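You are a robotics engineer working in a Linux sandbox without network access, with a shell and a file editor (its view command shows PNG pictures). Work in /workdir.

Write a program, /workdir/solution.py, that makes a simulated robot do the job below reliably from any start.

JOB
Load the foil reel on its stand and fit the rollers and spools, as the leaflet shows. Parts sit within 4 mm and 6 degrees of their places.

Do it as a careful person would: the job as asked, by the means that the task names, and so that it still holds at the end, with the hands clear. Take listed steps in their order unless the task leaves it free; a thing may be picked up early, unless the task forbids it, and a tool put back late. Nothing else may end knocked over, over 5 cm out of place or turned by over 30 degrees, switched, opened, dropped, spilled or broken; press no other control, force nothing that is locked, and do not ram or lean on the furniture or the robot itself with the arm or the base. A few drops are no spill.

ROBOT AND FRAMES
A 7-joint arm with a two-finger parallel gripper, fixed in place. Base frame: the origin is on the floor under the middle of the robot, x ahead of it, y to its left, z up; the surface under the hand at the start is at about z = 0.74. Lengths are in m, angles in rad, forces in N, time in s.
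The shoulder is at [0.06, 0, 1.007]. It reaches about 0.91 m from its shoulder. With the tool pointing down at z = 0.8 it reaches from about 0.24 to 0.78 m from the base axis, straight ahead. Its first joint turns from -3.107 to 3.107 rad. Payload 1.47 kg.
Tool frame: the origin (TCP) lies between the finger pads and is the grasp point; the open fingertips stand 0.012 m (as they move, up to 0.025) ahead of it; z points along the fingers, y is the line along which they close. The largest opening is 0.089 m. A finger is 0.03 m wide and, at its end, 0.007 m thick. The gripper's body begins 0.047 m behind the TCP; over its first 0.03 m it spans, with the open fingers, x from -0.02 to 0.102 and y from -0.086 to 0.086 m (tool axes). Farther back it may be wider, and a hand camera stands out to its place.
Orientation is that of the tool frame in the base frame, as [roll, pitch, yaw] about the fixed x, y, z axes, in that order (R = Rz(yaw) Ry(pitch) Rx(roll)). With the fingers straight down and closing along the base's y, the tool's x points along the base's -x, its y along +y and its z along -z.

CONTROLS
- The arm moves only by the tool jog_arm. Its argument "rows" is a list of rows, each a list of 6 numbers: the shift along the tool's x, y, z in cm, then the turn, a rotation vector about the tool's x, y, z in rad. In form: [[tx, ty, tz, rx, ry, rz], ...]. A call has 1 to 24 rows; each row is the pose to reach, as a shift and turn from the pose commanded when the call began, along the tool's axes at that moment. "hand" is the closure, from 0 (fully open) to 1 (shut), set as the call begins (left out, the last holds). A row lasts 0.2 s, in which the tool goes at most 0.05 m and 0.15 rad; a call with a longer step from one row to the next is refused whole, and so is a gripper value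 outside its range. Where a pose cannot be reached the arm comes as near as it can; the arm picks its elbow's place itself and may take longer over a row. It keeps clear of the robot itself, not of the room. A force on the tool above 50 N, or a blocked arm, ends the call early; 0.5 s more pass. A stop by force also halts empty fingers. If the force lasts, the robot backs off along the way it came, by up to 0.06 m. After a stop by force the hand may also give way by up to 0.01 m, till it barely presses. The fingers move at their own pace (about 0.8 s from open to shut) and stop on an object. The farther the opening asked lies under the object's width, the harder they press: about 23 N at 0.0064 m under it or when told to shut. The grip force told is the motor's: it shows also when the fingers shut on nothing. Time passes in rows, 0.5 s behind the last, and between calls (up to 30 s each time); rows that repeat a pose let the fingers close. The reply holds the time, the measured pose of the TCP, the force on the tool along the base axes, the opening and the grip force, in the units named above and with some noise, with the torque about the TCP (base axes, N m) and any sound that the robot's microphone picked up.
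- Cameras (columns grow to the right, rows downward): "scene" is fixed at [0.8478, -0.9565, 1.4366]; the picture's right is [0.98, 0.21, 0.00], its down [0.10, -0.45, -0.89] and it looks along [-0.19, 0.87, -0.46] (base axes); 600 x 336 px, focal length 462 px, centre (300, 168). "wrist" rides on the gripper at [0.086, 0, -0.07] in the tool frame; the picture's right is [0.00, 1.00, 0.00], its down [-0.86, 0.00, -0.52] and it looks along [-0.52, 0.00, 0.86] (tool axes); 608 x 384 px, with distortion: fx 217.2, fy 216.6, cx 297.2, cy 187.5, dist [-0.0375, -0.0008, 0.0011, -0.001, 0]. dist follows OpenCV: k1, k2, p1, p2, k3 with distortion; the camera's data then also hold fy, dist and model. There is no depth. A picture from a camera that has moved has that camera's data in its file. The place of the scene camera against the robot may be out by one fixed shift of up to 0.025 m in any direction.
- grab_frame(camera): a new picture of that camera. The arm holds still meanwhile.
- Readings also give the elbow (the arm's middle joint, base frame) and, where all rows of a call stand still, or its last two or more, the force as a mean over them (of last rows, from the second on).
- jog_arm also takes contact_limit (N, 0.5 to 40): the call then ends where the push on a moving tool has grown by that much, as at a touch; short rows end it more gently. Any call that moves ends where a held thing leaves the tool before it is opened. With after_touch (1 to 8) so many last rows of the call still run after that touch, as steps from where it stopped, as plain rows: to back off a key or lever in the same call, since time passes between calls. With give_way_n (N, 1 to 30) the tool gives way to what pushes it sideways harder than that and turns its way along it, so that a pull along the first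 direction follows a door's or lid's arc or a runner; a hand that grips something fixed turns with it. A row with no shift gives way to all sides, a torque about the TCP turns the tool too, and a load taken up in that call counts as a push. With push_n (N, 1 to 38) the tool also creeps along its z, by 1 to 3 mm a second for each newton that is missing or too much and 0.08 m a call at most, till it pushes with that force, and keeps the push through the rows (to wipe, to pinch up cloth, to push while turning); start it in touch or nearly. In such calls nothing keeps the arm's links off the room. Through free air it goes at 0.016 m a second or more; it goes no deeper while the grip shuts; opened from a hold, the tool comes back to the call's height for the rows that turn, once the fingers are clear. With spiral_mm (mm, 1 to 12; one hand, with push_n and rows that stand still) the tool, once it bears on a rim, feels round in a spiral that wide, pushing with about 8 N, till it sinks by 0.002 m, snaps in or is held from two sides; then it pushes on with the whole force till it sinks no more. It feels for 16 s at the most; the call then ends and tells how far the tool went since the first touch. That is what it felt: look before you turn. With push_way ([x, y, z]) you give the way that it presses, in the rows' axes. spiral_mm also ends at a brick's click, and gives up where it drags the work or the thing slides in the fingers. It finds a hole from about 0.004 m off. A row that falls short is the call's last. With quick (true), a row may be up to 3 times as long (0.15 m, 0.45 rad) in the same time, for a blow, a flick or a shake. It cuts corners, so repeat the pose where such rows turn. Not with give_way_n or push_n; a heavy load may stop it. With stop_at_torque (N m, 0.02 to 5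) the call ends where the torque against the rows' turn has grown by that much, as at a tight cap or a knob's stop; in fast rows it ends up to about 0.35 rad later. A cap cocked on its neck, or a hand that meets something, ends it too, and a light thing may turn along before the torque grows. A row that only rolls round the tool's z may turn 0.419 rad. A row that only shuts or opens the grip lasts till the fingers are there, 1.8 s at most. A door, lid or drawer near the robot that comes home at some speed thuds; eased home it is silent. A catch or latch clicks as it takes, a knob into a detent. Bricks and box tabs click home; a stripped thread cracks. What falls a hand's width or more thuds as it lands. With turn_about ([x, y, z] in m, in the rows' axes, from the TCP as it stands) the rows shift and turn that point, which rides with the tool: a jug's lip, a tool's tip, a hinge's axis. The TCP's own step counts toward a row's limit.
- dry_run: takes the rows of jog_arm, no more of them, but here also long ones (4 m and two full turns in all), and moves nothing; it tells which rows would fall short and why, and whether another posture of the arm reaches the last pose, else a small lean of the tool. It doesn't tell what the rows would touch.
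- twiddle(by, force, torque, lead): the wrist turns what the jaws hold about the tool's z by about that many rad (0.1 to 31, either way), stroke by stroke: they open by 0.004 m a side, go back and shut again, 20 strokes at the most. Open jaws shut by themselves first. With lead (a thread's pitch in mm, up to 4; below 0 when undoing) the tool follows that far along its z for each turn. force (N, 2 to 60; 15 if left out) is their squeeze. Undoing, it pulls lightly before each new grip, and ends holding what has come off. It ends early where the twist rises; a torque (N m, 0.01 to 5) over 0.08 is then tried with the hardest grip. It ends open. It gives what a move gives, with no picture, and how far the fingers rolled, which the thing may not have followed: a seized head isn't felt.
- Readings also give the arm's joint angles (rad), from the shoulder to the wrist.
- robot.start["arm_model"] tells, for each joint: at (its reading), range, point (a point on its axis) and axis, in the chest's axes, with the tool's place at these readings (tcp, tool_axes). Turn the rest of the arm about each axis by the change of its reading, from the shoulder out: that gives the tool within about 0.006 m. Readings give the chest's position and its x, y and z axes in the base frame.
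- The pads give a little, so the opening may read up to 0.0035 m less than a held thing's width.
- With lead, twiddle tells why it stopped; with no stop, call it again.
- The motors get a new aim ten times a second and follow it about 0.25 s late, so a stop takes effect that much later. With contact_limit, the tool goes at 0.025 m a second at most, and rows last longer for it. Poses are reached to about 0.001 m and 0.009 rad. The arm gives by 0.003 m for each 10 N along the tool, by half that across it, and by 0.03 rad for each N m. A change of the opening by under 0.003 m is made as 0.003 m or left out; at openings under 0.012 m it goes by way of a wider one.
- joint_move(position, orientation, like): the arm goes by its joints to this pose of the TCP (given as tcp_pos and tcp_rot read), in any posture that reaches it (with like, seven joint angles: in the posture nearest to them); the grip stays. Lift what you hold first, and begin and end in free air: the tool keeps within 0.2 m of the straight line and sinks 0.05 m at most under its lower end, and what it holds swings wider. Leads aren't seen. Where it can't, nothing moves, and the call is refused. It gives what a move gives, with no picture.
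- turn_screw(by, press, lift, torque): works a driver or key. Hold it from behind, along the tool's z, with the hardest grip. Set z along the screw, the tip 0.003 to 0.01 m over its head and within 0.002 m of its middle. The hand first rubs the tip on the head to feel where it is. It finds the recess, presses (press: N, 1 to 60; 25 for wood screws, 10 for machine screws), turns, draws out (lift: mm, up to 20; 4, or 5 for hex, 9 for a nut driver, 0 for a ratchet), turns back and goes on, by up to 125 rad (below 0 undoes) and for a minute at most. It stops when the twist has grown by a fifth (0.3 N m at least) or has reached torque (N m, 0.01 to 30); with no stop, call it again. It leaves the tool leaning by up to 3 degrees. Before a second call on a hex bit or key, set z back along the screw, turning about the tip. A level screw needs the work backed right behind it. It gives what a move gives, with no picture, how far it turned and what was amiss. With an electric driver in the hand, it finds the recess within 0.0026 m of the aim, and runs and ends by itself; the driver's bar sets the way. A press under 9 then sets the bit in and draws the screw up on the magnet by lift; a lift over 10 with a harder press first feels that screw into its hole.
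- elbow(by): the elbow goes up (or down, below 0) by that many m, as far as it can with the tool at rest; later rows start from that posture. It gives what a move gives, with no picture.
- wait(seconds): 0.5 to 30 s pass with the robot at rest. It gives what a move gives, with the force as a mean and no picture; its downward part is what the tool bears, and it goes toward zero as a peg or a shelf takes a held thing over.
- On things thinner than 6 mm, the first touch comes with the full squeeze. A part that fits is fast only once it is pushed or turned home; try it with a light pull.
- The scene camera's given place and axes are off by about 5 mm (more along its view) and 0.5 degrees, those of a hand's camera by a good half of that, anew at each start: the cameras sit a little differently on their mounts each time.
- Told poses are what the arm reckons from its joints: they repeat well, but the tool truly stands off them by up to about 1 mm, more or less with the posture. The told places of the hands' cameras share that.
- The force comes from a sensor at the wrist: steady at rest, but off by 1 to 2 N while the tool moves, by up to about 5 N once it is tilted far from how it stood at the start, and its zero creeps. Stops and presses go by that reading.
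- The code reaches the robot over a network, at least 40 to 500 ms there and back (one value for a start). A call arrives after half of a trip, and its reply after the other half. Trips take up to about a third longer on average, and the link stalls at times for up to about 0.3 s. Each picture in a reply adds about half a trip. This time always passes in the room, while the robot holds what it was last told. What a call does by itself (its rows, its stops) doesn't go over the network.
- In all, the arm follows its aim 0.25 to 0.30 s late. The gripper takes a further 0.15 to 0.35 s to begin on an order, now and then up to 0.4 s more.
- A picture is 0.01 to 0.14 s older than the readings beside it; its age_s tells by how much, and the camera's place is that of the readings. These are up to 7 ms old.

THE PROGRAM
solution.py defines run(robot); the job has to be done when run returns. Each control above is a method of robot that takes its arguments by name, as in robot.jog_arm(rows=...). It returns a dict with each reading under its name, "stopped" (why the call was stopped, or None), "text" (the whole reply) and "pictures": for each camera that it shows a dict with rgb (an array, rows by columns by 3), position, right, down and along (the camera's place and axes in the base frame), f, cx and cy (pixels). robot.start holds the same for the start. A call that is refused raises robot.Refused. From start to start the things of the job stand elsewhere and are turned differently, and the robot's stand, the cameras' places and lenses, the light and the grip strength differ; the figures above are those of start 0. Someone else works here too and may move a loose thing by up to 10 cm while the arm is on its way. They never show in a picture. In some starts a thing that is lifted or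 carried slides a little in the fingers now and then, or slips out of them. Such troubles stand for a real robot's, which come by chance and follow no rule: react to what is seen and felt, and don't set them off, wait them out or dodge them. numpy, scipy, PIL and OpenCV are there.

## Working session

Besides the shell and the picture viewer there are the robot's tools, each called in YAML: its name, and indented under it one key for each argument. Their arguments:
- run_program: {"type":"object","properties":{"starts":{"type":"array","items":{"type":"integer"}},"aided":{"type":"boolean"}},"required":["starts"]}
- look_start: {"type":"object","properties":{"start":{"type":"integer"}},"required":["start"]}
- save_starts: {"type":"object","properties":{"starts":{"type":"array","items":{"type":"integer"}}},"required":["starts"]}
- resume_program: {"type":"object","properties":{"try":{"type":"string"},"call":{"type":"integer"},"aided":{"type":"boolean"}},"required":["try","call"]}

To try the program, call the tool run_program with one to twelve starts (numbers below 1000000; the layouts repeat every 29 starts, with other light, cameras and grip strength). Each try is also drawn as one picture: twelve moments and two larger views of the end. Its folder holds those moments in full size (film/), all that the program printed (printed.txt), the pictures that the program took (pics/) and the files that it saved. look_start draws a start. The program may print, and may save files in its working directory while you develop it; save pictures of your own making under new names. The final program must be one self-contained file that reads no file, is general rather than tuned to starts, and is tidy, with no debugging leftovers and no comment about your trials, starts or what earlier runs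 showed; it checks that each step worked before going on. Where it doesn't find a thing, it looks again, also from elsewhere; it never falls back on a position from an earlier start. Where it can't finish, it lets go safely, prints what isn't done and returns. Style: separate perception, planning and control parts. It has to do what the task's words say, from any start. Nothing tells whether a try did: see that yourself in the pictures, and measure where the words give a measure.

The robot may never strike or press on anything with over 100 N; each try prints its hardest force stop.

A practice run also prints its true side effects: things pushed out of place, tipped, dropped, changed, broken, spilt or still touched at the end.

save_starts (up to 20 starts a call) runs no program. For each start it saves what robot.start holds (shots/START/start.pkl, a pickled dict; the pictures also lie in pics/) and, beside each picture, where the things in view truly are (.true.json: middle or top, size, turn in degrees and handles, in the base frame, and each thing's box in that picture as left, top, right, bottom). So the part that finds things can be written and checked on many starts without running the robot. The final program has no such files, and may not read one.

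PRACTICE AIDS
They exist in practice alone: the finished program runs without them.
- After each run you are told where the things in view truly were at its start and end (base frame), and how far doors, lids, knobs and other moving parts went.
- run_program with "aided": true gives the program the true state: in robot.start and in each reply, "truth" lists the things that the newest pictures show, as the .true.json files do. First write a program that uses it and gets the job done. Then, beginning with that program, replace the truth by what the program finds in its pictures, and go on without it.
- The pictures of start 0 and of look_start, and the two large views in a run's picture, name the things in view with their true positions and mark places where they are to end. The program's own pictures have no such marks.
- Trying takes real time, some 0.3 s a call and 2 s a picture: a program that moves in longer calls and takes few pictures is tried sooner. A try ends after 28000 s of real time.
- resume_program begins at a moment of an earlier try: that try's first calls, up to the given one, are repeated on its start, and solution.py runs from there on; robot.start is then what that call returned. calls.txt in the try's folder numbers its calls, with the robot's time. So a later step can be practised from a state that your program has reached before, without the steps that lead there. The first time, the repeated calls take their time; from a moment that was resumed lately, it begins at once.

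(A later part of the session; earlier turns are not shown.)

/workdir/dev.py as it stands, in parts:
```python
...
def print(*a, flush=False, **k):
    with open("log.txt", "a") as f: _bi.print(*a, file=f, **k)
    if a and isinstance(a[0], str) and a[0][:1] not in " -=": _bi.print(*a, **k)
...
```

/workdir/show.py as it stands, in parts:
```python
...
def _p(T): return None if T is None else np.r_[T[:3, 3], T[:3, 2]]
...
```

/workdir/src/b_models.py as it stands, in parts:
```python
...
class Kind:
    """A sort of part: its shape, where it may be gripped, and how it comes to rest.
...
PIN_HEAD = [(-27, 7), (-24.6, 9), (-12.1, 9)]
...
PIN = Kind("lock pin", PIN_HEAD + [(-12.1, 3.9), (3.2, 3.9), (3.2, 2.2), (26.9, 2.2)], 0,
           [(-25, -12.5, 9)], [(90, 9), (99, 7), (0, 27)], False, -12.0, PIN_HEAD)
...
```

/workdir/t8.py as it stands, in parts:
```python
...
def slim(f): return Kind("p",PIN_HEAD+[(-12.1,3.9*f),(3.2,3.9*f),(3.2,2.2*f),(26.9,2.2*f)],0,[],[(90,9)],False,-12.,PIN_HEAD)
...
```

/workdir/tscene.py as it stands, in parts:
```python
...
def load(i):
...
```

```bash
cd /workdir && cat src/f_job.py dev.py show.py
```

```text
# =============================================================================
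# The job
# =============================================================================

class Job:
    """Finds the stand and the parts, fits them in their order and checks the result."""

    TRIES = 10
    STAND_MIDDLE = np.array([-20.0, 10.0, 30.0])

    def __init__(self, robot):
        self.robot, self.scene = robot, Scene()
        self.planner = Planner(Kinematics(robot.start), self.scene)
        self.hand = Hand(Arm(robot), self.scene, self.planner)

    # ----- finding things

    def stand_views(self):
        """Views that may show the stand: the one at the start, then from above where the scene camera suggests."""
        yield View(self.robot.start["pictures"]["wrist"], tool_pose(self.robot.start))
        for azimuth, dip in ((90, 80), (180, 60), (0, 60)):
            for _, board in guess_boards(View(self.robot.grab_frame(camera="scene")["pictures"]["scene"]))[:2]:
                self.scene.board = self.hand.board = board
                yield from self.hand.views_of((self.STAND_MIDDLE, azimuth, dip, 350), look=self.hand.arm.view)

    def survey(self):
        """Finds the board and the camera's mount, then the parts."""
        scene, hand = self.scene, self.hand
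        for part in scene.parts:
            part.pose = part.cradle
        for view in self.stand_views():
            if scene.find_board(view):
                hand.board = scene.board
                sights = [(self.STAND_MIDDLE, azimuth, dip, 220) for azimuth, dip in ((180, 42), (270, 82), (90, 50), (0, 45))]
                views = [view] + hand.views_of(*sights, look=hand.arm.view)
                if len(views) > 3 and scene.calibrate(views):
                    break
        else:
            hand.board = None
            raise Setback("the stand was not found")
        hand.board = scene.board
        views += hand.views_of(((290, 10, 0), 30, 70, 270), ((330, 10, 0), 200, 65, 270))
        for part in scene.parts:
            if part.cradle is not None:
                part.pose = scene.check(part, part.cradle, views, spreads_of(2, 2))
                part.lost_at = part.cradle[:3, 3] * [1, 1, 0]
        scene.seek_missing(views[::-1])
        for part in scene.parts:
            if part.pose is None:
                with contextlib.suppress(Setback):
                    self.find(part)

    def find(self, part):
        """Looks for a part round where it went missing, then all over the work, from more and more sides."""
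        spots = [(x, 0, 0) for x in (330, -330, 0)]
        if part.lost_at is not None:
            spots = [part.lost_at] + sorted(spots, key=lambda spot: np.linalg.norm(spot - part.lost_at))
        for sides in (((30, 70), (200, 65)), ((100, 50), (290, 65))):
            for spot in spots:
                self.scene.update(self.hand.views_of(*[(spot, azimuth, dip, 280) for azimuth, dip in sides]))
                if part.pose is not None:
                    return
        raise Setback("it was not found")

    def locate(self, part):
        """Makes sure, from some way off, where the part and its neighbours lie now; gives the views taken."""
        for _ in range(3):
            if part.pose is None:
                self.find(part)
            views = next(filter(None, map(self.hand.views_of, self.planner.sights(part))), [])
            self.scene.update(views, but=part)
            if not any(self.scene.in_sight(part, part.pose, view) > 0.4 for view in views):
                return []
            expected = part.pose
            part.pose = self.scene.check(part, expected, views, spreads_of((4, 4, 0.4), (0.5, 2, 6)))
            if part.pose is not None:
                return views
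            part.lose(expected)
            self.scene.seek_missing(views)
        raise Setback("it is not where it seemed to be")

    def confirm(self, part):
        """Sees where a part has come to rest after it was let go at its seat."""
        expected = part.pose
        part.pose = self.scene.check(part, expected, [self.hand.look()], spreads_of(2, 2))
        for azimuth, dip in ((150, 55), (60, 55)):
            if not part.seated:
                part.pose = expected
                views = self.hand.views_of((expected[:3, 3], azimuth, dip, 170))
                part.pose = self.scene.check(part, expected, views, spreads_of(3, 3))
        if part.pose is None:
            part.lose(expected)

    def inspect(self):
        """Measures every part on the stand anew, and leaves the hand well above it."""
        views = self.hand.views_of(*[(self.STAND_MIDDLE + (0, 0, 25), azimuth, dip, 240)
                                     for azimuth, dip in ((150, 50), (40, 50), (90, 75))])
        for part in self.scene.parts:
            if any(self.scene.in_sight(part, part.seat, view) > 0.3 for view in views):
                part.pose = self.scene.check(part, part.pose, views, spreads_of(3, 3))
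                if part.pose is None:
                    part.lose(part.seat)

    # ----- fitting the parts

    def attempt(self, part):
        """Takes the part to its seat or, where no grasp allows that, to a place from which one does."""
        views = self.locate(part)
        if part.seated:
            return
        engaged, straight = part.engaged, self.planner.plan(part)
        plan = straight or self.planner.relocation(part)
        if plan is None:
            part.lose(part.pose)
            raise Setback("no grasp reaches it")
        grasp, take, leave = plan
        self.hand.pick(part, grasp, take, views)
        if not (straight and engaged):
            self.hand.lift(take.carry)
        if straight:
            self.hand.seat(leave, engaged)
            self.confirm(part)
        else:
            self.hand.put_down(leave, leave.tool @ grasp.hold)

    def fit(self, part):
        for _ in range(self.TRIES):
            if part.seated:
                return
            try:
                self.attempt(part)
            except Setback as trouble:
                print(f"{part.kind.name}: {trouble}.")
                self.hand.empty()
        if not part.seated:
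            raise Setback(f"the {part.kind.name} could not be fitted")

    def run(self):
        try:
            self.survey()
            for _ in range(3):
                for part in self.scene.parts:
                    self.fit(part)
                self.inspect()
                if all(part.seated for part in self.scene.parts):
                    break
        except Setback as trouble:
            print(f"Stopped: {trouble}.")
            if self.hand.board is not None:
                self.hand.views_of((self.STAND_MIDDLE, 90, 75, 300), look=self.hand.arm.pause)
        missing = [part.kind.name for part in self.scene.parts if not part.seated]
        print("Not done: " + ", ".join(missing) + "." if missing else "All parts are in their places.")


def run(robot):
    Job(robot).run()


# ---- development hooks (not part of the final program)
import pickle as _pk, time as _tm
np.set_printoptions(precision=2, suppress=True, linewidth=200)
_N = [0]
import builtins as _bi
def print(*a, flush=False, **k):
    with open("log.txt", "a") as f: _bi.print(*a, file=f, **k)
    if a and isinstance(a[0], str) and a[0][:1] not in " -=": _bi.print(*a, **k)
def _six(T): return np.r_[T[:3, 3], np.degrees(turn_vector(T))]
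def note(what, **kw):
    print("   ", what, *(f"{k}={_six(v) if getattr(v,'shape',0)==(4,4) else np.round(v,2) if isinstance(v,(float,np.ndarray)) else v}" for k, v in kw.items()), flush=True)
def _wrap(cls, name, after):
    old = getattr(cls, name)
    def new(self, *a, **k):
        t = _tm.process_time(); r = old(self, *a, **k); after(self, r, _tm.process_time() - t, *a, **k); return r
    setattr(cls, name, new)
def _view(self, opening=None):
    picture = self.robot.grab_frame(camera="wrist")["pictures"]["wrist"]
    _N[0] += 1; op = self.opening if opening is None else opening
    _pk.dump((picture, self.tool, op), open(f"v{_N[0]:03d}.pkl", "wb")); print(f"  view {_N[0]} t={self.reading['time']:.0f}")
    return View(picture, self.tool, op)
Arm.view = _view
def _stop(self, r, t, *a, **k):
    if self.reading["stopped"]: print("    STOP", self.reading["stopped"][:70], self.reading["ft_force"])
_wrap(Arm, "jog", _stop)
def _sw(self, r, t, goal, joints):
    _stop(self, r, t)
    if np.abs(self.joints - joints).max() > 0.1 or np.abs(self.tool - goal).max() > 2.5: print("    swing", joints, self.joints, _six(invert(goal) @ self.tool))
_wrap(Arm, "swing", _sw)
_wrap(Arm, "trace", lambda s, r, t, poses: print("    trace", r, len(poses), s.joints, _six(invert(poses[-1]) @ s.tool), "zmax", poses[:, 2, 3].max().round() - 752))
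_wrap(Arm, "set_opening", lambda s, r, t, o: print(f"    opening {o:.1f} -> {s.opening:.1f} F={s.reading['grasp_force']}"))
_wrap(Scene, "calibrate", lambda s, r, t, v: (note("calibrate", agree=r, mount=s.mount, board=s.board, white=s.white), _pk.dump((s.board, s.mount, s.white), open("cal.pkl", "wb"))))
_wrap(Scene, "register", lambda s, r, t, *a: note("register", d=invert(r.tool) @ invert(s.board) @ r.told_tool))
def _p(T): return None if T is None else np.r_[T[:3, 3], T[:3, 2]]
_wrap(Scene, "check", lambda s, r, t, part, g, *a: note("check " + part.kind.name, at=_p(r), d=None if r is None else r[:3, 3] - g[:3, 3], agree=_A[0]))
_wrap(Scene, "search", lambda s, r, t, part, *a: note("search " + part.kind.name, at=_p(r), t=t))
_wrap(Scene, "fit_held", lambda s, r, t, part, hold, v: note("held", d=None if r is None else np.r_[r[:3, 3] - hold[:3, 3], np.degrees(np.cross(hold[:3, 2], r[:3, 2]))], agree=_A[0], t=t))
_A = [0.0]; _fp = fit_part
def fit_part(*a, **k):
    r = _fp(*a, **k); _A[0] = r[1]; return r
def _plan(s, r, t, part, *a):
    if a: return
    print(f"== {part.kind.name} {t:.1f}s", "NONE" if r is None else f"G{r[0].cost:.1f} {_p(r[0].hold)} take z{r[1].tool[:3,2]} x{r[1].tool[:3,0]} c{r[1].cost:.1f} leave z{r[2].tool[:3,2]} x{r[2].tool[:3,0]} c{r[2].cost:.1f}", flush=True)
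_wrap(Planner, "plan", _plan); _wrap(Planner, "relocation", _plan)
_wrap(Hand, "pick", lambda s, r, t, *a: note("gripped", opening=s.arm.opening, force=np.array(s.arm.reading["ft_force"]), q=s.arm.joints))
_wrap(Planner, "route", lambda s, r, t, a, b, load, room: (r is None or t > 2) and note("route", found=r is not None, floor=load.floor, t=t))
_wrap(Job, "confirm", lambda s, r, t, p: note("confirm", errors=None if p.pose is None else np.array(p.errors(p.pose)), seated=p.seated))
_wrap(Job, "inspect", lambda s, r, t: [note("final " + p.kind.name, errors=None if p.pose is None else np.array(p.errors(p.pose))) for p in s.scene.parts])

class _Count:
    def __init__(self, robot, n=0): self._r, self.n, self.start, self.Refused = robot, n, robot.start, robot.Refused
    def __getattr__(self, name):
        f = getattr(self._r, name)
        def call(**k):
            self.n += 1
            try: return f(**k)
            except self.Refused as e: print("    REFUSED", name, str(e)[:200], np.round(k.get("like", 0), 2)); raise
        return call
def _dump(job):
    s = job.scene
    _pk.dump(dict(board=s.board, mount=s.mount, white=s.white, now=job.hand.board, kin=job.planner.kinematics.__dict__, n=job.robot.n, views=_N[0],
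                  parts=[{k: v for k, v in p.__dict__.items() if k != "kind"} for p in s.parts]), open(f"state{job.robot.n:03d}.pkl", "wb"))
def _restore(robot, path):
    d = _pk.load(open(path, "rb")); old = Kinematics.__init__
    Kinematics.__init__ = lambda self, start: self.__dict__.update(d["kin"])
    job = Job(_Count(robot, d["n"])); Kinematics.__init__ = old; s = job.scene
    s.board, s.mount, s.white, job.hand.board, _N[0] = d["board"], d["mount"], d["white"], d["now"], d["views"]
    for p, q in zip(s.parts, d["parts"]): p.__dict__.update({k: q[k] for k in q if k in ("pose", "lost_at")})
    _pk.dump((s.board, s.mount, s.white), open("cal.pkl", "wb"))
    job.survey = lambda: None
    return job
_fit = Job.attempt
_T = {}
class _Abort(Exception): pass
def _fit2(self, part):
    _T.setdefault(id(part), self.hand.arm.reading['time'])
    if self.hand.arm.reading['time'] - _T[id(part)] > 450: raise _Abort
    print(f"-- call {self.robot.n} t={self.hand.arm.reading['time']:.0f}: {part.kind.name}", flush=True); _dump(self); return _fit(self, part)
Job.attempt = _fit2
def _job(robot):
    if robot.start["time"] > 1: return _restore(robot, open("/workdir/resume.txt").read().strip())
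    return Job(_Count(robot))
def run(robot):
    try: _job(robot).run()
    except _Abort: print("DEV ABORT")
# show.py run out scale cols view[:x0,y0,x1,y1]...  draws the model over saved views
from tscene import *
def loadv(run,n,sc):
    pic,tool,op=pickle.load(open(f'{run}/v{n:03d}.pkl','rb')); v=View(pic,tool,op); v.rgb=pic['rgb']; return v
def scene_of(run):
    sc=Scene(); sc.board,sc.mount,sc.white=pickle.load(open(f'{run}/cal.pkl','rb'))
    for p in sc.parts: p.pose=p.cradle
    return sc
def draw(v,solids,hiders,box_=(0,0,608,384),sc=1,margin=1.5):
    x0,y0,x1,y1=box_
    im=cv2.resize((255*(v.rgb[y0:y1,x0:x1,::-1]/255.)**.8).astype(np.uint8),None,fx=sc,fy=sc,interpolation=cv2.INTER_CUBIC)
    if solids:
        P,T=v.outline(solids,hiders,margin)
        for u in v.project(P): cv2.circle(im,(int((u[0]-x0+.5)*sc),int((u[1]-y0+.5)*sc)),0 if sc<3 else 1,(0,255,0),-1)
    return im
def sheet(ims,cols,out='v/a.png'):
    h=max(i.shape[0] for i in ims); w=max(i.shape[1] for i in ims)
    ims=[np.pad(i,((0,h-i.shape[0]),(0,w-i.shape[1]),(0,0))) for i in ims]
    while len(ims)%cols: ims.append(np.zeros_like(ims[0]))
    cv2.imwrite(out,np.vstack([np.hstack(ims[k:k+cols]) for k in range(0,len(ims),cols)]))
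def state(path):
    d=pickle.load(open(path,'rb')); sc=Scene(); sc.board,sc.mount,sc.white=d['board'],d['mount'],d['white']
    for p,q in zip(sc.parts,d['parts']): p.pose,p.lost_at=q['pose'],q['lost_at']
    K=Kinematics.__new__(Kinematics); K.__dict__.update(d['kin']); return sc,Planner(K,sc)
def note(*a,**k): pass
def _p(T): return None if T is None else np.r_[T[:3, 3], T[:3, 2]]
np.set_printoptions(precision=2,suppress=True,linewidth=200)
if __name__=='__main__':
    run=sys.argv[1]; sc=scene_of(run); ims=[]
    for n in sys.argv[3:]:
        v=loadv(run,int(n),sc); sc.register(v); ims.append(draw(v,STAND+HOLDERS+[p.solid() for p in sc.parts if p.pose is not None],sc.solids()))
    sheet(ims,int(sys.argv[2]))
```

```bash
cd /workdir && sed -n 268,292p src/c_perception.py; cat t8.py t7.py tscene.py; ls runs; cat t6.py tplan.py
```

```text
        known = [part.solid() for part in self.parts if part.pose is not None and part is not without]
        return STAND + HOLDERS + CRADLES + known

    def align(self, views, board_spreads, mount_spreads, stages, held=(), astray=0):
        """Fits the stand's edges in the views: by the board's pose, the mount and an error of each view.

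        Each stage gives the reach of the search for edges in pixels, and the spread of a view's error in mm;
        astray is how many mm the stand may at first show off its place.
        """
        moved = np.zeros((len(views) + 2, 6))
        board, mount = self.board, self.mount

        def outline(k):
            self.board, self.mount = board @ nudge(moved[0]), mount @ nudge(moved[1])
            camera = views[k].told @ self.mount
            views[k].place(camera @ nudge(-moved[k + 2]) @ invert(camera) @ self.board, self.mount)
            hiders = self.solids() + [kind.solid(views[k].tool @ hold) for kind, hold in held]
            return views[k].outline(STAND + HOLDERS + [BOARD_RIM], hiders)

        for k, view in enumerate(views if astray else ()):
            shifts = astray * np.array(list(itertools.product(*[np.linspace(-1, 1, count) for count in (29, 29, 5)])))
            edges, axes = outline(k), view.camera[:3, :3]
            moved[k + 2, :3] = -view.best_shift(*edges, shifts * [1, 1, 0.6] @ axes.T, 2 * astray) @ axes
        for reach, slack in stages:
            blocks = []
from show import *
import glob,re
rng=np.random.default_rng(0)
def slim(f): return Kind("p",PIN_HEAD+[(-12.1,3.9*f),(3.2,3.9*f),(3.2,2.2*f),(26.9,2.2*f)],0,[],[(90,9)],False,-12.,PIN_HEAD)
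kinds={'cur':PIN,'0.75':slim(.75),'0.55':slim(.55)}
for run in sorted(glob.glob('runs/01[89]_*')):
    start=int(run.split('start')[1]); st,ts,th=load(start%29); true=ts.parts[5].pose
    log=open(run+'/log.txt').read(); i=log.index(': lock pin\n'); j=log.find('gripped',i); j=j if j>0 else i+1500
    ns=[5,6]+list(map(int,re.findall(r'view (\d+)',log[i:j])))
    sc=scene_of(run); p=sc.parts[5]
    vs=[sc.register(loadv(run,n,sc)) for n in ns]; vs=[v for v in vs if sc.in_sight(p,true,v)>0.6]
    for q in sc.parts[:5]: q.pose=q.seat
    s=f'{run[5:]} n{len(vs)}'
    for name,k in kinds.items():
        R=[]
        for v in vs:
            for r in range(3):
                g=level_pivot(true)@nudge(rng.normal(size=6)*[1.5,1.5,0,0,0,.07])@invert(level_pivot(true))@true
                at,a=fit_part([v],k,g,level_pivot(g),spreads_of((4,4,.1),(.1,.1,6)),sc.solids(p))
                d=(invert(level_pivot(true))@at); R.append([a,d[0,3],d[1,3],np.degrees(np.arctan2(d[1,2],d[0,2]))])
        R=np.array(R); s+=f' | {name} a{R[:,0].mean():.2f}/{R[:,0].min():.2f} sd{R[:,1:].std(0).round(1)}'
    print(s,R[:,1:].mean(0).round(1),flush=True)
from show import *
from show import _p
# t7.py run partindex x y z ax ay az views...
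run=sys.argv[1]; sc=scene_of(run); k=int(sys.argv[2]); a=list(map(float,sys.argv[3:9])); p=sc.parts[k]
for q in sc.parts[:k]: q.pose=q.seat
at=frame(a[:3],a[3:]); ims=[]
for n in sys.argv[9:]:
    v=loadv(run,int(n),sc); sc.register(v); u=v.project(at[:3,3]).astype(int); r=int(max(22,1.6*p.kind.body.reach*217/np.linalg.norm(v.eye-at[:3,3])))
    box_=(max(u[0]-r,0),max(u[1]-r,0),min(u[0]+r,608),min(u[1]+r,384)); s=p.kind.solid(at)
    scl=max(1,int(150/r))
    if box_[2]-box_[0]<5 or box_[3]-box_[1]<5: continue
    ims+= [draw(v,None,[],box_,scl),draw(v,[s,BOARD_RIM],sc.solids(p)+[s,BOARD],box_,scl)]
    print(n,v.eye.round(),fit_part([v],p.kind,at,level_pivot(at),spreads_of(3,5),sc.solids(p))[1].__round__(2),sc.tinted(p,at,[v]).round(2),sc.in_sight(p,at,v).round(2))
sheet(ims,4)
import sys,pickle,json,time,os
for f in ('a_geometry','b_models','c_perception','d_planning'):
    if os.path.exists(f'src/{f}.py'): exec(compile(open(f'src/{f}.py').read(),f'src/{f}.py','exec'))
def things(i):
    th=[]
    for c in ('scene','wrist'):
        for t in json.load(open(f'shots/{i}/pics/000_{c}.true.json'))['things']:
            if not any(u['name']==t['name'] and u['centre']==t['centre'] for u in th): th.append(t)
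    return th
def true_board(th):
    b=[t for t in th if 'cork' in t['name']][0]
    R=turn(rad(b['yaw']-90)*Z)
    return shift(1000*np.array(b['centre']))@R@shift(186.2,101.8,-30)
class TS: pass
def load(i):
    th=things(i); st=pickle.load(open(f'shots/{i}/start.pkl','rb'))
    sc=TS(); sc.board=true_board(th); sc.parts=job_parts(); Bi=invert(sc.board)
    for p in sc.parts: p.pose=p.cradle
    sp=[p for p in sc.parts if p.kind is SPOOL]
    for t in th:
        c=1000*np.array(t['centre']); y=rad(t['yaw']+90); d=np.array([np.cos(y),np.sin(y),0])
        if 'spool' in t['name'] and sp: sp.pop(0).pose=Bi@frame(c,Z if t['tilt']<45 or t['tilt']>135 else d,Z)
        if 'pin' in t['name']:
            tl=rad(t['tilt']); sc.parts[5].pose=Bi@frame(c,d*np.sin(tl)-Z*np.cos(tl),Z)
    return st,sc,th
002_start1
004_start3
005_start3
006_start3
007_start3
008_start3
009_start3
010_start3
011_start3
012_start0
012_start2
012_start4
012_start7
013_start0
014_start0
015_start0
016_start58
016_start60
016_start62
016_start65
017_start58
017_start60
017_start62
018_start87
018_start89
018_start91
019_start111
019_start114
019_start115
019_start97
from show import *
def desc(m): 
    z=m.tool[:3,2]; x=m.tool[:3,0]
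    return f"z{z.round(2).tolist()} x{x.round(1).tolist()} q{m.joints[[1,3,4,5,6]].round(2).tolist()} c{m.cost:.1f} g{m.gape:.0f}"
for a in sys.argv[1:]:
    i,k=map(int,a.split(':'))
    st,ts,th=load(i); sc=Scene(); sc.board=ts.board; sc.parts=ts.parts
    for p in sc.parts[:k]: p.pose=p.seat
    P=Planner(Kinematics(st),sc); p=sc.parts[k]
    for f in (P.plan,P.relocation):
        t=time.time(); r=f(p)
        print(a,f.__name__,f'{time.time()-t:.1f}s', 'NONE' if r is None else f'G{r[0].cost:.1f} w{r[0].width:.1f} {r[0].hold[:3,3].round().tolist()}{r[0].hold[:3,2].round(1).tolist()} | {desc(r[1])} | {desc(r[2])}',flush=True)
from tscene import *
def desc(m): 
    z=m.tool[:3,2]; x=m.tool[:3,0]
    return f"z{z.round(2).tolist()} x{x.round(1).tolist()} q{m.joints[[1,3,4,5,6]].round(1).tolist()} c{m.cost:.1f} g{m.gape:.0f}"
V='-v' in sys.argv
for i in map(int,[a for a in sys.argv[1:] if a!='-v']):
    st,ts,th=load(i); sc=Scene(); sc.board=ts.board; sc.parts=ts.parts
    P=Planner(Kinematics(st),sc); s=f'layout {i}:'; t0=time.time()
    here=Move(invert(sc.board)@tool_pose(st),np.array(st['joint angles']))
    def go(m,cloud,room,name,top=None):
        global here,s
        if m is None: s+=f' [{name} NOPOSE]'; return
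        t=time.time(); r=P.route(here,m,Load(cloud,TABLE_Z,top),room)
        if time.time()-t>1.5: s+=f' [{name} {time.time()-t:.0f}s]'
        if r is None: s+=f' [{name} NOROUTE]'
        elif V: print('    route',name,round(np.linalg.norm(r[0].tool[:3,3]-here.tool[:3,3])),len(r[1]),round(np.linalg.norm(r[2].tool[:3,3]-m.tool[:3,3])))
        if r and top:
            zs=(invert(sc.board)@P.kinematics.forward(P.sweep(r[1]))[0])[:,2,3]; s+=f'(z{zs.max():.0f} q{np.abs(r[1][0]-r[1][-1]).max():.1f}{"F" if r[1][0][5]*r[1][-1][5]<0 else ""})'
        here=m
    def off(m,d):
        T=(d if np.ndim(d)==2 else shift(d))@m.tool; return Move(T,P.kinematics.track(P.in_base([T]),[m.joints])[0][0])
    room=P.room()
    for tg,az,el,d in [((-20,10,30),180,45,220),((-20,10,30),270,80,220),((-20,10,30),0,50,220),((-20,10,30),90,50,230),((290,10,0),30,70,270),((330,10,0),200,65,270)]:
        m=P.lookout(np.array(tg,float),az,el,d,here.joints,hand_cloud(89))
        if V and m: m.gape=0; print('  look',desc(m),(m.tool@P.kinematics.camera)[:3,2].round(2),m.tool[:3,3].round())
        go(m,hand_cloud(89),room,'look')
    for p in sc.parts:
        if p.pose is None: p.pose=p.seat; continue
        for rep in range(2):
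            t=time.time(); r=P.plan(p); rel=r is None; n=p.kind.name[-6:]
            if rel: r=P.relocation(p)
            if V or rel: print(' ',i,n,'RELOC' if rel else '',f'{time.time()-t:.1f}s', 'NONE' if r is None else f'G{r[0].cost:.1f} {r[0].hold[:3,3].round().tolist()}{r[0].hold[:3,2].round(1).tolist()} | {desc(r[1])} | {desc(r[2])}',flush=True)
            if r is None: s+=f' {n}:NONE'; break
            g,a,b=r; s+=f' {n[-3:]}:{g.cost+a.cost+b.cost:.1f}'
            go(off(a,-P.STAND_OFF*a.tool[:3,2]),hand_cloud(a.gape),P.room(),n+' to')
            here=off(a,a.carry[-1]); go(off(b,b.carry[-1]),np.vstack([hand_cloud(g.width),apply(g.hold,p.kind.cloud)]),P.room(p),n+' carry',g)
            here=off(b,-P.STAND_OFF*b.tool[:3,2]); p.pose=b.tool@g.hold
            if not rel: break
    print(s,f'{time.time()-t0:.0f}s',flush=True)
```

```bash
cd /workdir && grep -v register runs/019_start97/log.txt | grep -n -i "pin\|view" | tail -60 | cut -c1-200
```

```text
349:  view 100 t=905
350:    search lock pin at=None t=2.55
351:  view 101 t=912
352:  view 102 t=916
354:    search lock pin at=None t=1.01
355:  view 103 t=920
356:  view 104 t=923
358:    search lock pin at=None t=0.98
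359:  view 105 t=929
360:  view 106 t=932
363:    search lock pin at=None t=0.04
364:  view 107 t=941
365:  view 108 t=944
366:    search lock pin at=[449.99 -12.4   11.47  -0.17   0.25   0.95] t=2.52
367:  view 109 t=950
368:    check lock pin at=None d=None agree=0.25
369:    search lock pin at=[446.3  -21.64  13.77  -0.28  -0.42   0.86] t=1.12
370:lock pin: it is not where it seemed to be.
371:-- call 415 t=950: lock pin
372:  view 110 t=954
373:    check lock pin at=None d=None agree=0.32
374:    search lock pin at=[451.66 -26.43  13.18   0.    -0.63   0.77] t=1.0
375:  view 111 t=958
376:    check lock pin at=None d=None agree=0.28
377:    search lock pin at=None t=0.99
378:  view 112 t=962
379:  view 113 t=966
380:    search lock pin at=None t=2.7
381:  view 114 t=973
382:  view 115 t=976
384:    search lock pin at=None t=2.56
385:  view 116 t=982
386:  view 117 t=985
387:    search lock pin at=[423.53 -21.1   18.5   -0.87   0.15   0.47] t=1.02
388:  view 118 t=990
389:    check lock pin at=None d=None agree=0.15
390:    search lock pin at=[450.8    3.49  -7.2   -0.31   0.95   0.07] t=1.24
391:lock pin: it is not where it seemed to be.
392:-- call 433 t=990: lock pin
393:  view 119 t=996
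394:    check lock pin at=None d=None agree=0.26
395:    search lock pin at=None t=0.82
396:  view 120 t=1002
397:  view 121 t=1005
398:    search lock pin at=None t=2.97
399:  view 122 t=1012
400:  view 123 t=1016
402:    search lock pin at=None t=0.79
403:  view 124 t=1020
404:  view 125 t=1023
406:    search lock pin at=[465.65 -36.82  -3.29   0.05  -1.     0.05] t=0.93
407:  view 126 t=1028
408:    check lock pin at=None d=None agree=0.12
409:    search lock pin at=[445.55 -20.93  13.    -0.41  -0.3    0.86] t=0.97
410:  view 127 t=1033
411:    check lock pin at=None d=None agree=0.41
412:    search lock pin at=[449.11 -26.26  11.56  -0.16  -0.64   0.75] t=1.04
413:lock pin: it is not where it seemed to be.
414:Stopped: the lock pin could not be fitted.
415:Not done: lock pin, guide roller, guide roller, edge spool, edge spool.
```

```bash
cd /workdir && export OMP_NUM_THREADS=1 OPENBLAS_NUM_THREADS=1 && grep -v register runs/019_start97/log.txt | grep -n -i "pin\|view" | sed -n 1,90p | cut -c1-160 | grep -v "^.*view [0-9]* t=" | head -40; python - <<'E'
from show import *
from show import _p
for i in range(29):
    st,ts,th=load(i); 
    print(i,[ (np.round(_p(p.pose),1).tolist()) if p.pose is not None else None for p in [ts.parts[5]]+ts.parts[8:]], [ (t['tilt'],t['yaw']) for t in th if 'pin' in t['name']])
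E
```

```text
15:    search lock pin at=[439.25  -0.1    6.18  -0.55   0.79   0.28] t=3.67
187:-- call 244 t=586: lock pin
189:    check lock pin at=[440.96  -1.67   6.14  -0.54   0.79   0.28] d=[ 1.71 -1.57 -0.04] agree=0.42
190:== lock pin 1.6s NONE
191:== lock pin 12.0s G1.9 [-28.     0.    22.08   1.     0.     0.  ] take z[ 0.13  0.41 -0.9 ] x[-0.54  0.79  0.28] c0.7 leave z[-0.  0. -1.] x[-1.  0.  0.] c
194:    check lock pin at=None d=None agree=0.42
195:lock pin: it is not where it was.
196:-- call 252 t=615: lock pin
199:    search lock pin at=None t=3.01
203:    search lock pin at=[444.29 -16.06  14.4   -0.43   0.07   0.9 ] t=0.83
205:    check lock pin at=None d=None agree=0.37
206:    search lock pin at=None t=1.26
209:    search lock pin at=[448.22 -14.03  16.16  -0.1    0.27   0.96] t=2.64
211:    check lock pin at=None d=None agree=0.24
212:    search lock pin at=[438.65 -25.2   25.89  -0.43  -0.27   0.86] t=1.06
214:    check lock pin at=None d=None agree=0.41
215:    search lock pin at=None t=0.99
216:lock pin: it is not where it seemed to be.
217:-- call 271 t=656: lock pin
220:    search lock pin at=None t=2.4
224:    search lock pin at=None t=1.07
228:    search lock pin at=[424.69 -14.93  12.16  -0.92   0.07   0.39] t=1.1
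230:    check lock pin at=None d=None agree=0.22
231:    search lock pin at=None t=1.18
234:    search lock pin at=None t=2.6
238:    search lock pin at=None t=1.12
242:    search lock pin at=[465.8  -36.7   -3.     0.04  -1.    -0.  ] t=0.84
244:    check lock pin at=None d=None agree=0.11
245:    search lock pin at=[448.72 -26.71  11.86  -0.15  -0.67   0.72] t=0.91
247:    check lock pin at=None d=None agree=0.33
248:    search lock pin at=None t=1.16
249:lock pin: it is not where it seemed to be.
0 [[216.1, 57.3, 9.0, 0.9, -0.3, -0.0], [421.9, -62.2, 15.0, 0.0, 0.0, 1.0], [363.2, 10.6, 15.0, 0.0, 0.0, 1.0]] [(90, -154.0)]
1 [[183.6, 5.0, 9.0, 0.9, -0.5, -0.0], [331.4, 121.6, 15.0, 0.0, 0.0, 1.0], [163.8, 71.4, 15.0, 0.0, 0.0, 1.0]] [(90, -162.0)]
2 [[212.6, -46.6, 9.0, 0.3, -0.9, -0.0], [368.2, 17.0, 15.0, 0.0, 0.0, 1.0], [368.9, 111.0, 15.0, 0.0, 0.0, 1.0]] [(90, 155.0)]
3 [[398.6, 96.9, 9.0, 0.8, 0.6, -0.0], [178.7, -21.2, 15.0, 0.0, 0.0, 1.0], [203.4, -92.6, 15.0, 0.0, 0.0, 1.0]] [(90, -100.0)]
4 [[312.3, 51.6, 9.0, 0.3, 0.9, -0.0], [480.6, -31.8, 0.0, 1.0, 0.1, 0.0], [392.9, 2.1, 15.0, 0.0, 0.0, 1.0]] [(90, -64.0)]
5 [[414.1, -101.1, 9.0, -0.8, 0.7, -0.0], [238.8, 12.0, 15.0, 0.0, 0.0, 1.0], [372.4, 108.9, 15.0, 0.0, 0.0, 1.0]] [(90, 4.0)]
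6 [[459.4, 92.7, -5.0, -0.1, -1.0, -0.2], [304.5, 31.1, 15.0, 0.0, 0.0, 1.0], [368.2, 149.9, 15.0, 0.0, 0.0, 1.0]] [(81, 130.0)]
7 [[162.4, 44.6, 9.0, 0.1, -1.0, -0.0], [308.1, 20.5, 15.0, 0.0, 0.0, 1.0], [303.1, 133.0, 15.0, 0.0, 0.0, 1.0]] [(90, 138.0)]
8 [[222.5, 29.7, 9.0, 0.2, 1.0, -0.0], [426.2, 2.9, 15.0, 0.0, 0.0, 1.0], [187.2, -58.0, 15.0, 0.0, 0.0, 1.0]] [(90, -54.0)]
9 [[472.8, 26.9, -5.0, -0.1, 1.0, -0.2], [202.0, 87.0, 15.0, 0.0, 0.0, 1.0], [185.0, 34.7, 15.0, 0.0, 0.0, 1.0]] [(81, -37.0)]
10 [[438.9, -1.4, 5.0, -0.6, 0.7, 0.3], [215.4, -94.7, 15.0, 0.0, 0.0, 1.0], [210.5, 61.5, 15.0, 0.0, 0.0, 1.0]] [(110, -2.0)]
11 [[250.1, 147.8, 9.0, 0.7, -0.7, -0.0], [373.8, 94.8, 15.0, 0.0, 0.0, 1.0], [429.0, -106.0, 15.0, 0.0, 0.0, 1.0]] [(90, 179.0)]
12 [[453.7, 92.7, -3.0, -0.1, -1.0, -0.0], [182.2, 55.9, 15.0, 0.0, 0.0, 1.0], [178.7, 148.5, 15.0, 0.0, 0.0, 1.0]] [(90, 130.0)]
13 [[194.2, -65.0, 9.0, 0.4, 0.9, -0.0], [454.4, 77.8, 0.0, 1.0, 0.0, 0.0], [215.4, 35.4, 15.0, 0.0, 0.0, 1.0]] [(90, -71.0)]
14 [[223.2, 143.6, 9.0, -0.5, -0.8, -0.0], [460.8, -45.9, 0.0, 1.0, 0.0, 0.0], [197.1, -82.0, 15.0, 0.0, 0.0, 1.0]] [(90, 102.0)]
15 [[339.2, 65.8, 9.0, 0.3, -0.9, -0.0], [212.6, -62.2, 15.0, 0.0, 0.0, 1.0], [159.6, 20.5, 15.0, 0.0, 0.0, 1.0]] [(90, 155.0)]
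16 [[173.7, 70.0, 9.0, -0.5, -0.9, -0.0], [262.1, 114.6, 15.0, 0.0, 0.0, 1.0], [280.5, 2.9, 15.0, 0.0, 0.0, 1.0]] [(90, 108.0)]
17 [[300.3, 0.0, 9.0, -0.5, 0.9, -0.0], [300.3, 83.5, 15.0, 0.0, 0.0, 1.0], [413.4, 35.4, 15.0, 0.0, 0.0, 1.0]] [(90, -15.0)]
18 [[248.7, 152.1, 9.0, -0.3, 1.0, -0.0], [181.5, 82.0, 15.0, 0.0, 0.0, 1.0], [454.4, 130.1, 3.0, 0.0, 0.0, 1.0]] [(90, -28.0)]
19 [[213.3, -6.3, 9.0, 0.7, -0.8, -0.0], [383.7, 94.8, 15.0, 0.0, 0.0, 1.0], [157.5, -55.1, 15.0, 0.0, 0.0, 1.0]] [(90, 176.0)]
20 [[196.3, 10.6, 9.0, -1.0, -0.3, -0.0], [475.7, -5.6, 0.0, 1.0, -0.1, 0.0], [213.3, 57.3, 15.0, 0.0, 0.0, 1.0]] [(90, 63.0)]
21 [[291.8, 43.9, 9.0, 1.0, 0.2, -0.0], [158.9, -38.2, 15.0, 0.0, 0.0, 1.0], [214.7, -24.7, 15.0, 0.0, 0.0, 1.0]] [(90, -121.0)]
22 [None, [190.7, 137.9, 15.0, 0.0, 0.0, 1.0], [433.2, -74.9, 15.0, 0.0, 0.0, 1.0]] []
23 [[151.1, 63.0, 9.0, 0.1, -1.0, -0.0], [436.8, 58.7, 15.0, 0.0, 0.0, 1.0], [458.0, 13.5, 3.0, 0.0, 0.0, 1.0]] [(90, 141.0)]
24 [[161.0, -24.7, 9.0, 0.9, -0.5, -0.0], [471.4, 24.1, 0.0, 1.0, 0.1, 0.0], [151.8, 125.9, 15.0, 0.0, 0.0, 1.0]] [(90, -165.0)]
25 [[370.3, 89.8, 9.0, -1.0, -0.3, -0.0], [453.7, 98.3, 3.0, 0.0, 0.0, 1.0], [304.5, 133.0, 15.0, 0.0, 0.0, 1.0]] [(90, 61.0)]
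26 [[422.6, 36.1, 9.0, 0.6, 0.8, -0.0], [214.7, 36.1, 15.0, 0.0, 0.0, 1.0], [431.1, -16.2, 15.0, 0.0, 0.0, 1.0]] [(90, -85.0)]
27 [[461.5, -94.7, -5.0, 0.2, 1.0, -0.2], [169.5, -53.0, 15.0, 0.0, 0.0, 1.0], [277.7, -1.4, 15.0, 0.0, 0.0, 1.0]] [(81, -55.0)]
28 [[448.1, 88.4, 2.0, 0.7, -0.5, -0.5], [281.9, 145.7, 15.0, 0.0, 0.0, 1.0], [282.6, 48.8, 15.0, 0.0, 0.0, 1.0]] [(63, -173.0)]
```

```bash
cd /workdir && export OMP_NUM_THREADS=1 OPENBLAS_NUM_THREADS=1 && python t7.py runs/019_start97 5 438.9 -1.4 5 -0.6 0.72 0.33 5 6 33 34 35 36 37 38 39 40
```

```text
5 [213. -37. 255.] 0.58 0.69 1.0
6 [370.  45. 266.] 0.5 0.83 1.0
33 [420. -98. 149.] 0.49 0.88 1.0
34 [362.  31. 161.] 0.57 0.81 0.62
35 [360. -52. 265.] 0.49 0.84 1.0
36 [409.  31. 277.] 0.48 0.84 1.0
37 [249. -49. 265.] 0.71 0.71 0.27
38 [373.  36. 276.] 0.51 0.86 1.0
39 [365. -75. 159.] 0.46 0.81 1.0
40 [363. -65. 264.] 0.49 0.86 1.0
```

View /workdir/v/a.png

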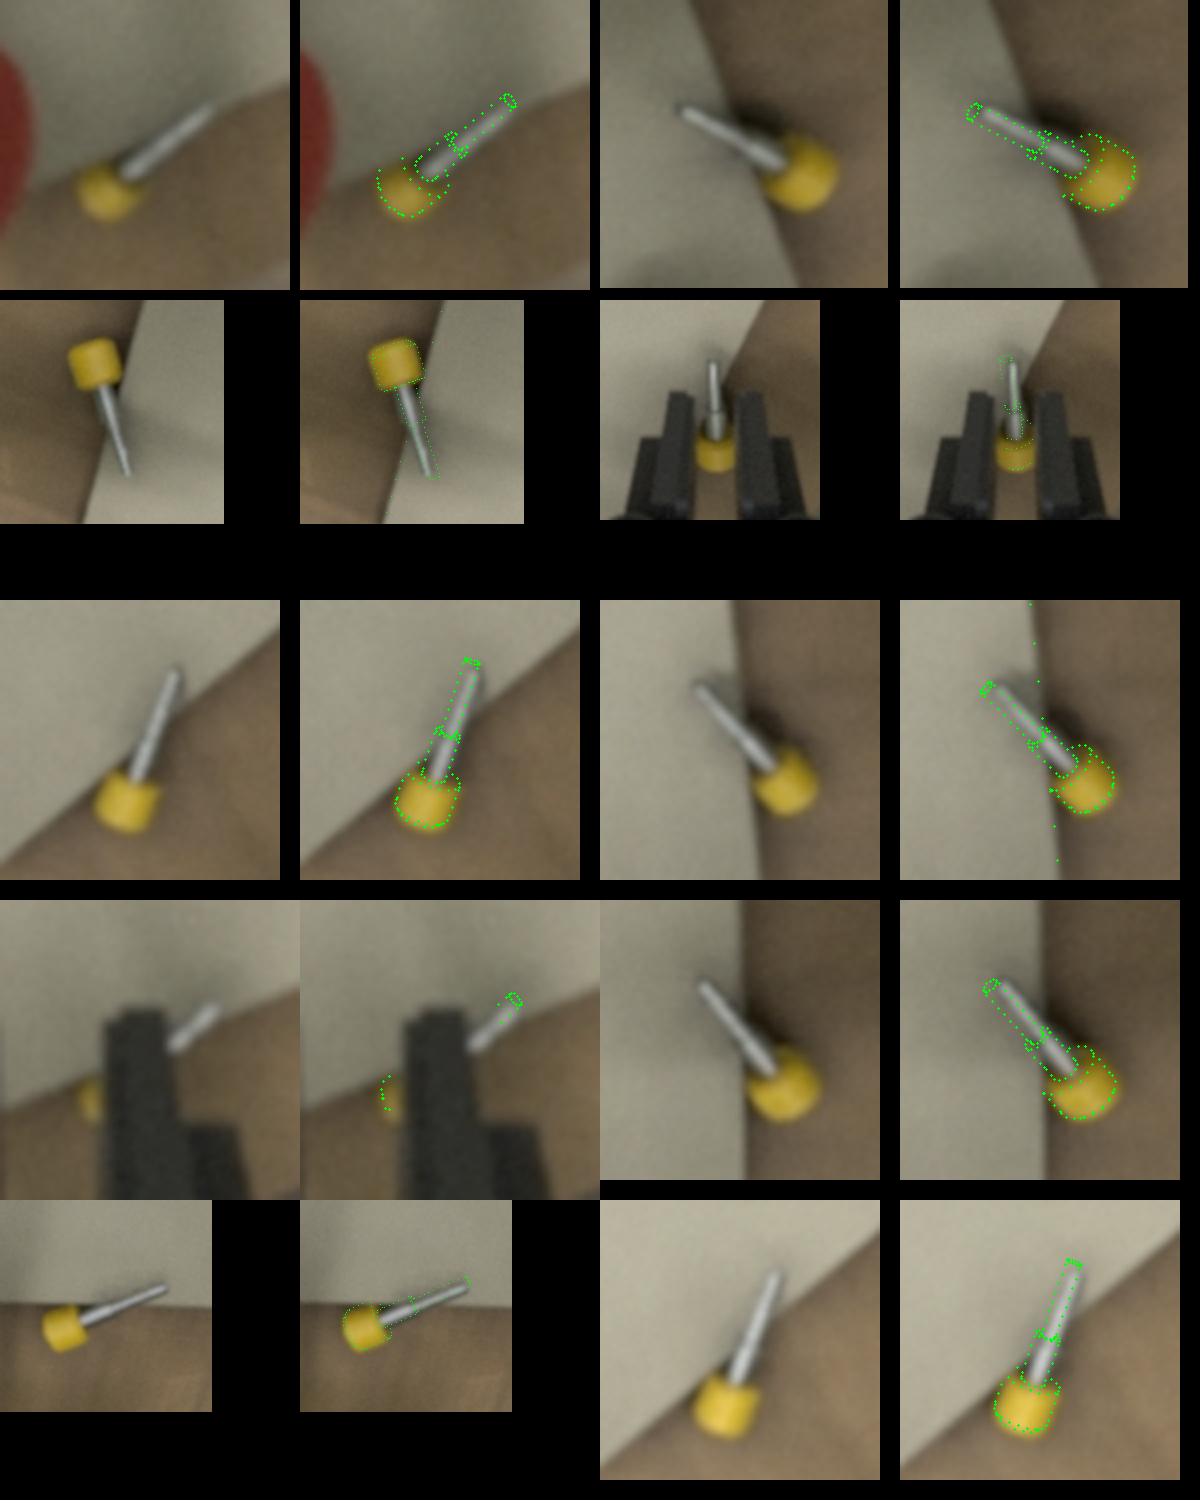

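```bash
cd /workdir && export OMP_NUM_THREADS=1 OPENBLAS_NUM_THREADS=1 && cp -r src src_v3 && python - <<'E'
import re
s=open('t8.py').read()
s=s.replace("kinds={'cur':PIN,'0.75':slim(.75),'0.55':slim(.55)}","""def tap(a,b,e=26.9): return Kind("p",PIN_HEAD+[(-12.1,a),(e,b)],0,[],[(90,9)],False,-12.,PIN_HEAD)
kinds={'0.55':slim(.55),'t2.3':tap(2.3,1.2),'t2.6':tap(2.6,1.5),'t2.0':tap(2.0,1.2,26)}""")
open('t8.py','w').write(s)
E
python t8.py
```

```text
018_start87 n4 | 0.55 a0.65/0.43 sd[1.2 0.6 1.5] | t2.3 a0.62/0.44 sd[1.3 0.8 2.9] | t2.6 a0.65/0.42 sd[0.5 0.7 1.9] | t2.0 a0.66/0.42 sd[0.7 1.2 2.6] [-0.1  0.4 -0.5]
018_start89 n4 | 0.55 a0.62/0.49 sd[0.4 0.9 1.7] | t2.3 a0.60/0.33 sd[0.8 1.4 1.8] | t2.6 a0.59/0.42 sd[0.6 0.9 3.2] | t2.0 a0.62/0.51 sd[0.5 0.9 1.5] [-0.1  0.3 -0.9]
018_start91 n4 | 0.55 a0.68/0.60 sd[0.3 0.8 1.4] | t2.3 a0.63/0.39 sd[1.1 0.9 1.8] | t2.6 a0.62/0.37 sd[0.6 1.6 3.4] | t2.0 a0.63/0.37 sd[0.3 1.1 1.9] [ 0.2 -0.4 -0.2]
019_start111 n3 | 0.55 a0.66/0.50 sd[0.3 0.5 0.9] | t2.3 a0.62/0.36 sd[1.7 0.7 1.9] | t2.6 a0.63/0.40 sd[1.  1.4 2.5] | t2.0 a0.61/0.38 sd[0.9 1.3 3.2] [-0.7 -0.2 -0.4]
019_start114 n7 | 0.55 a0.33/0.23 sd[1.6 1.1 4.7] | t2.3 a0.32/0.19 sd[2.1 1.3 6.5] | t2.6 a0.33/0.18 sd[2.1 1.4 5.5] | t2.0 a0.32/0.20 sd[2.2 1.6 3.9] [ 1.3 -0.2 -1.1]
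019_start115 n7 | 0.55 a0.49/0.23 sd[1.  1.4 3.1] | t2.3 a0.55/0.29 sd[0.9 0.7 3.3] | t2.6 a0.54/0.29 sd[0.9 1.2 3.3] | t2.0 a0.55/0.30 sd[1.2 1.1 4. ] [-0.3  0.2  3.6]
019_start97 n11 | 0.55 a0.54/0.28 sd[1.  0.9 2.9] | t2.3 a0.56/0.36 sd[0.8 0.9 2.3] | t2.6 a0.53/0.32 sd[0.8 1.  2.2] | t2.0 a0.56/0.40 sd[1.  1.2 3. ] [-0.2 -0.7 -2.9]
```

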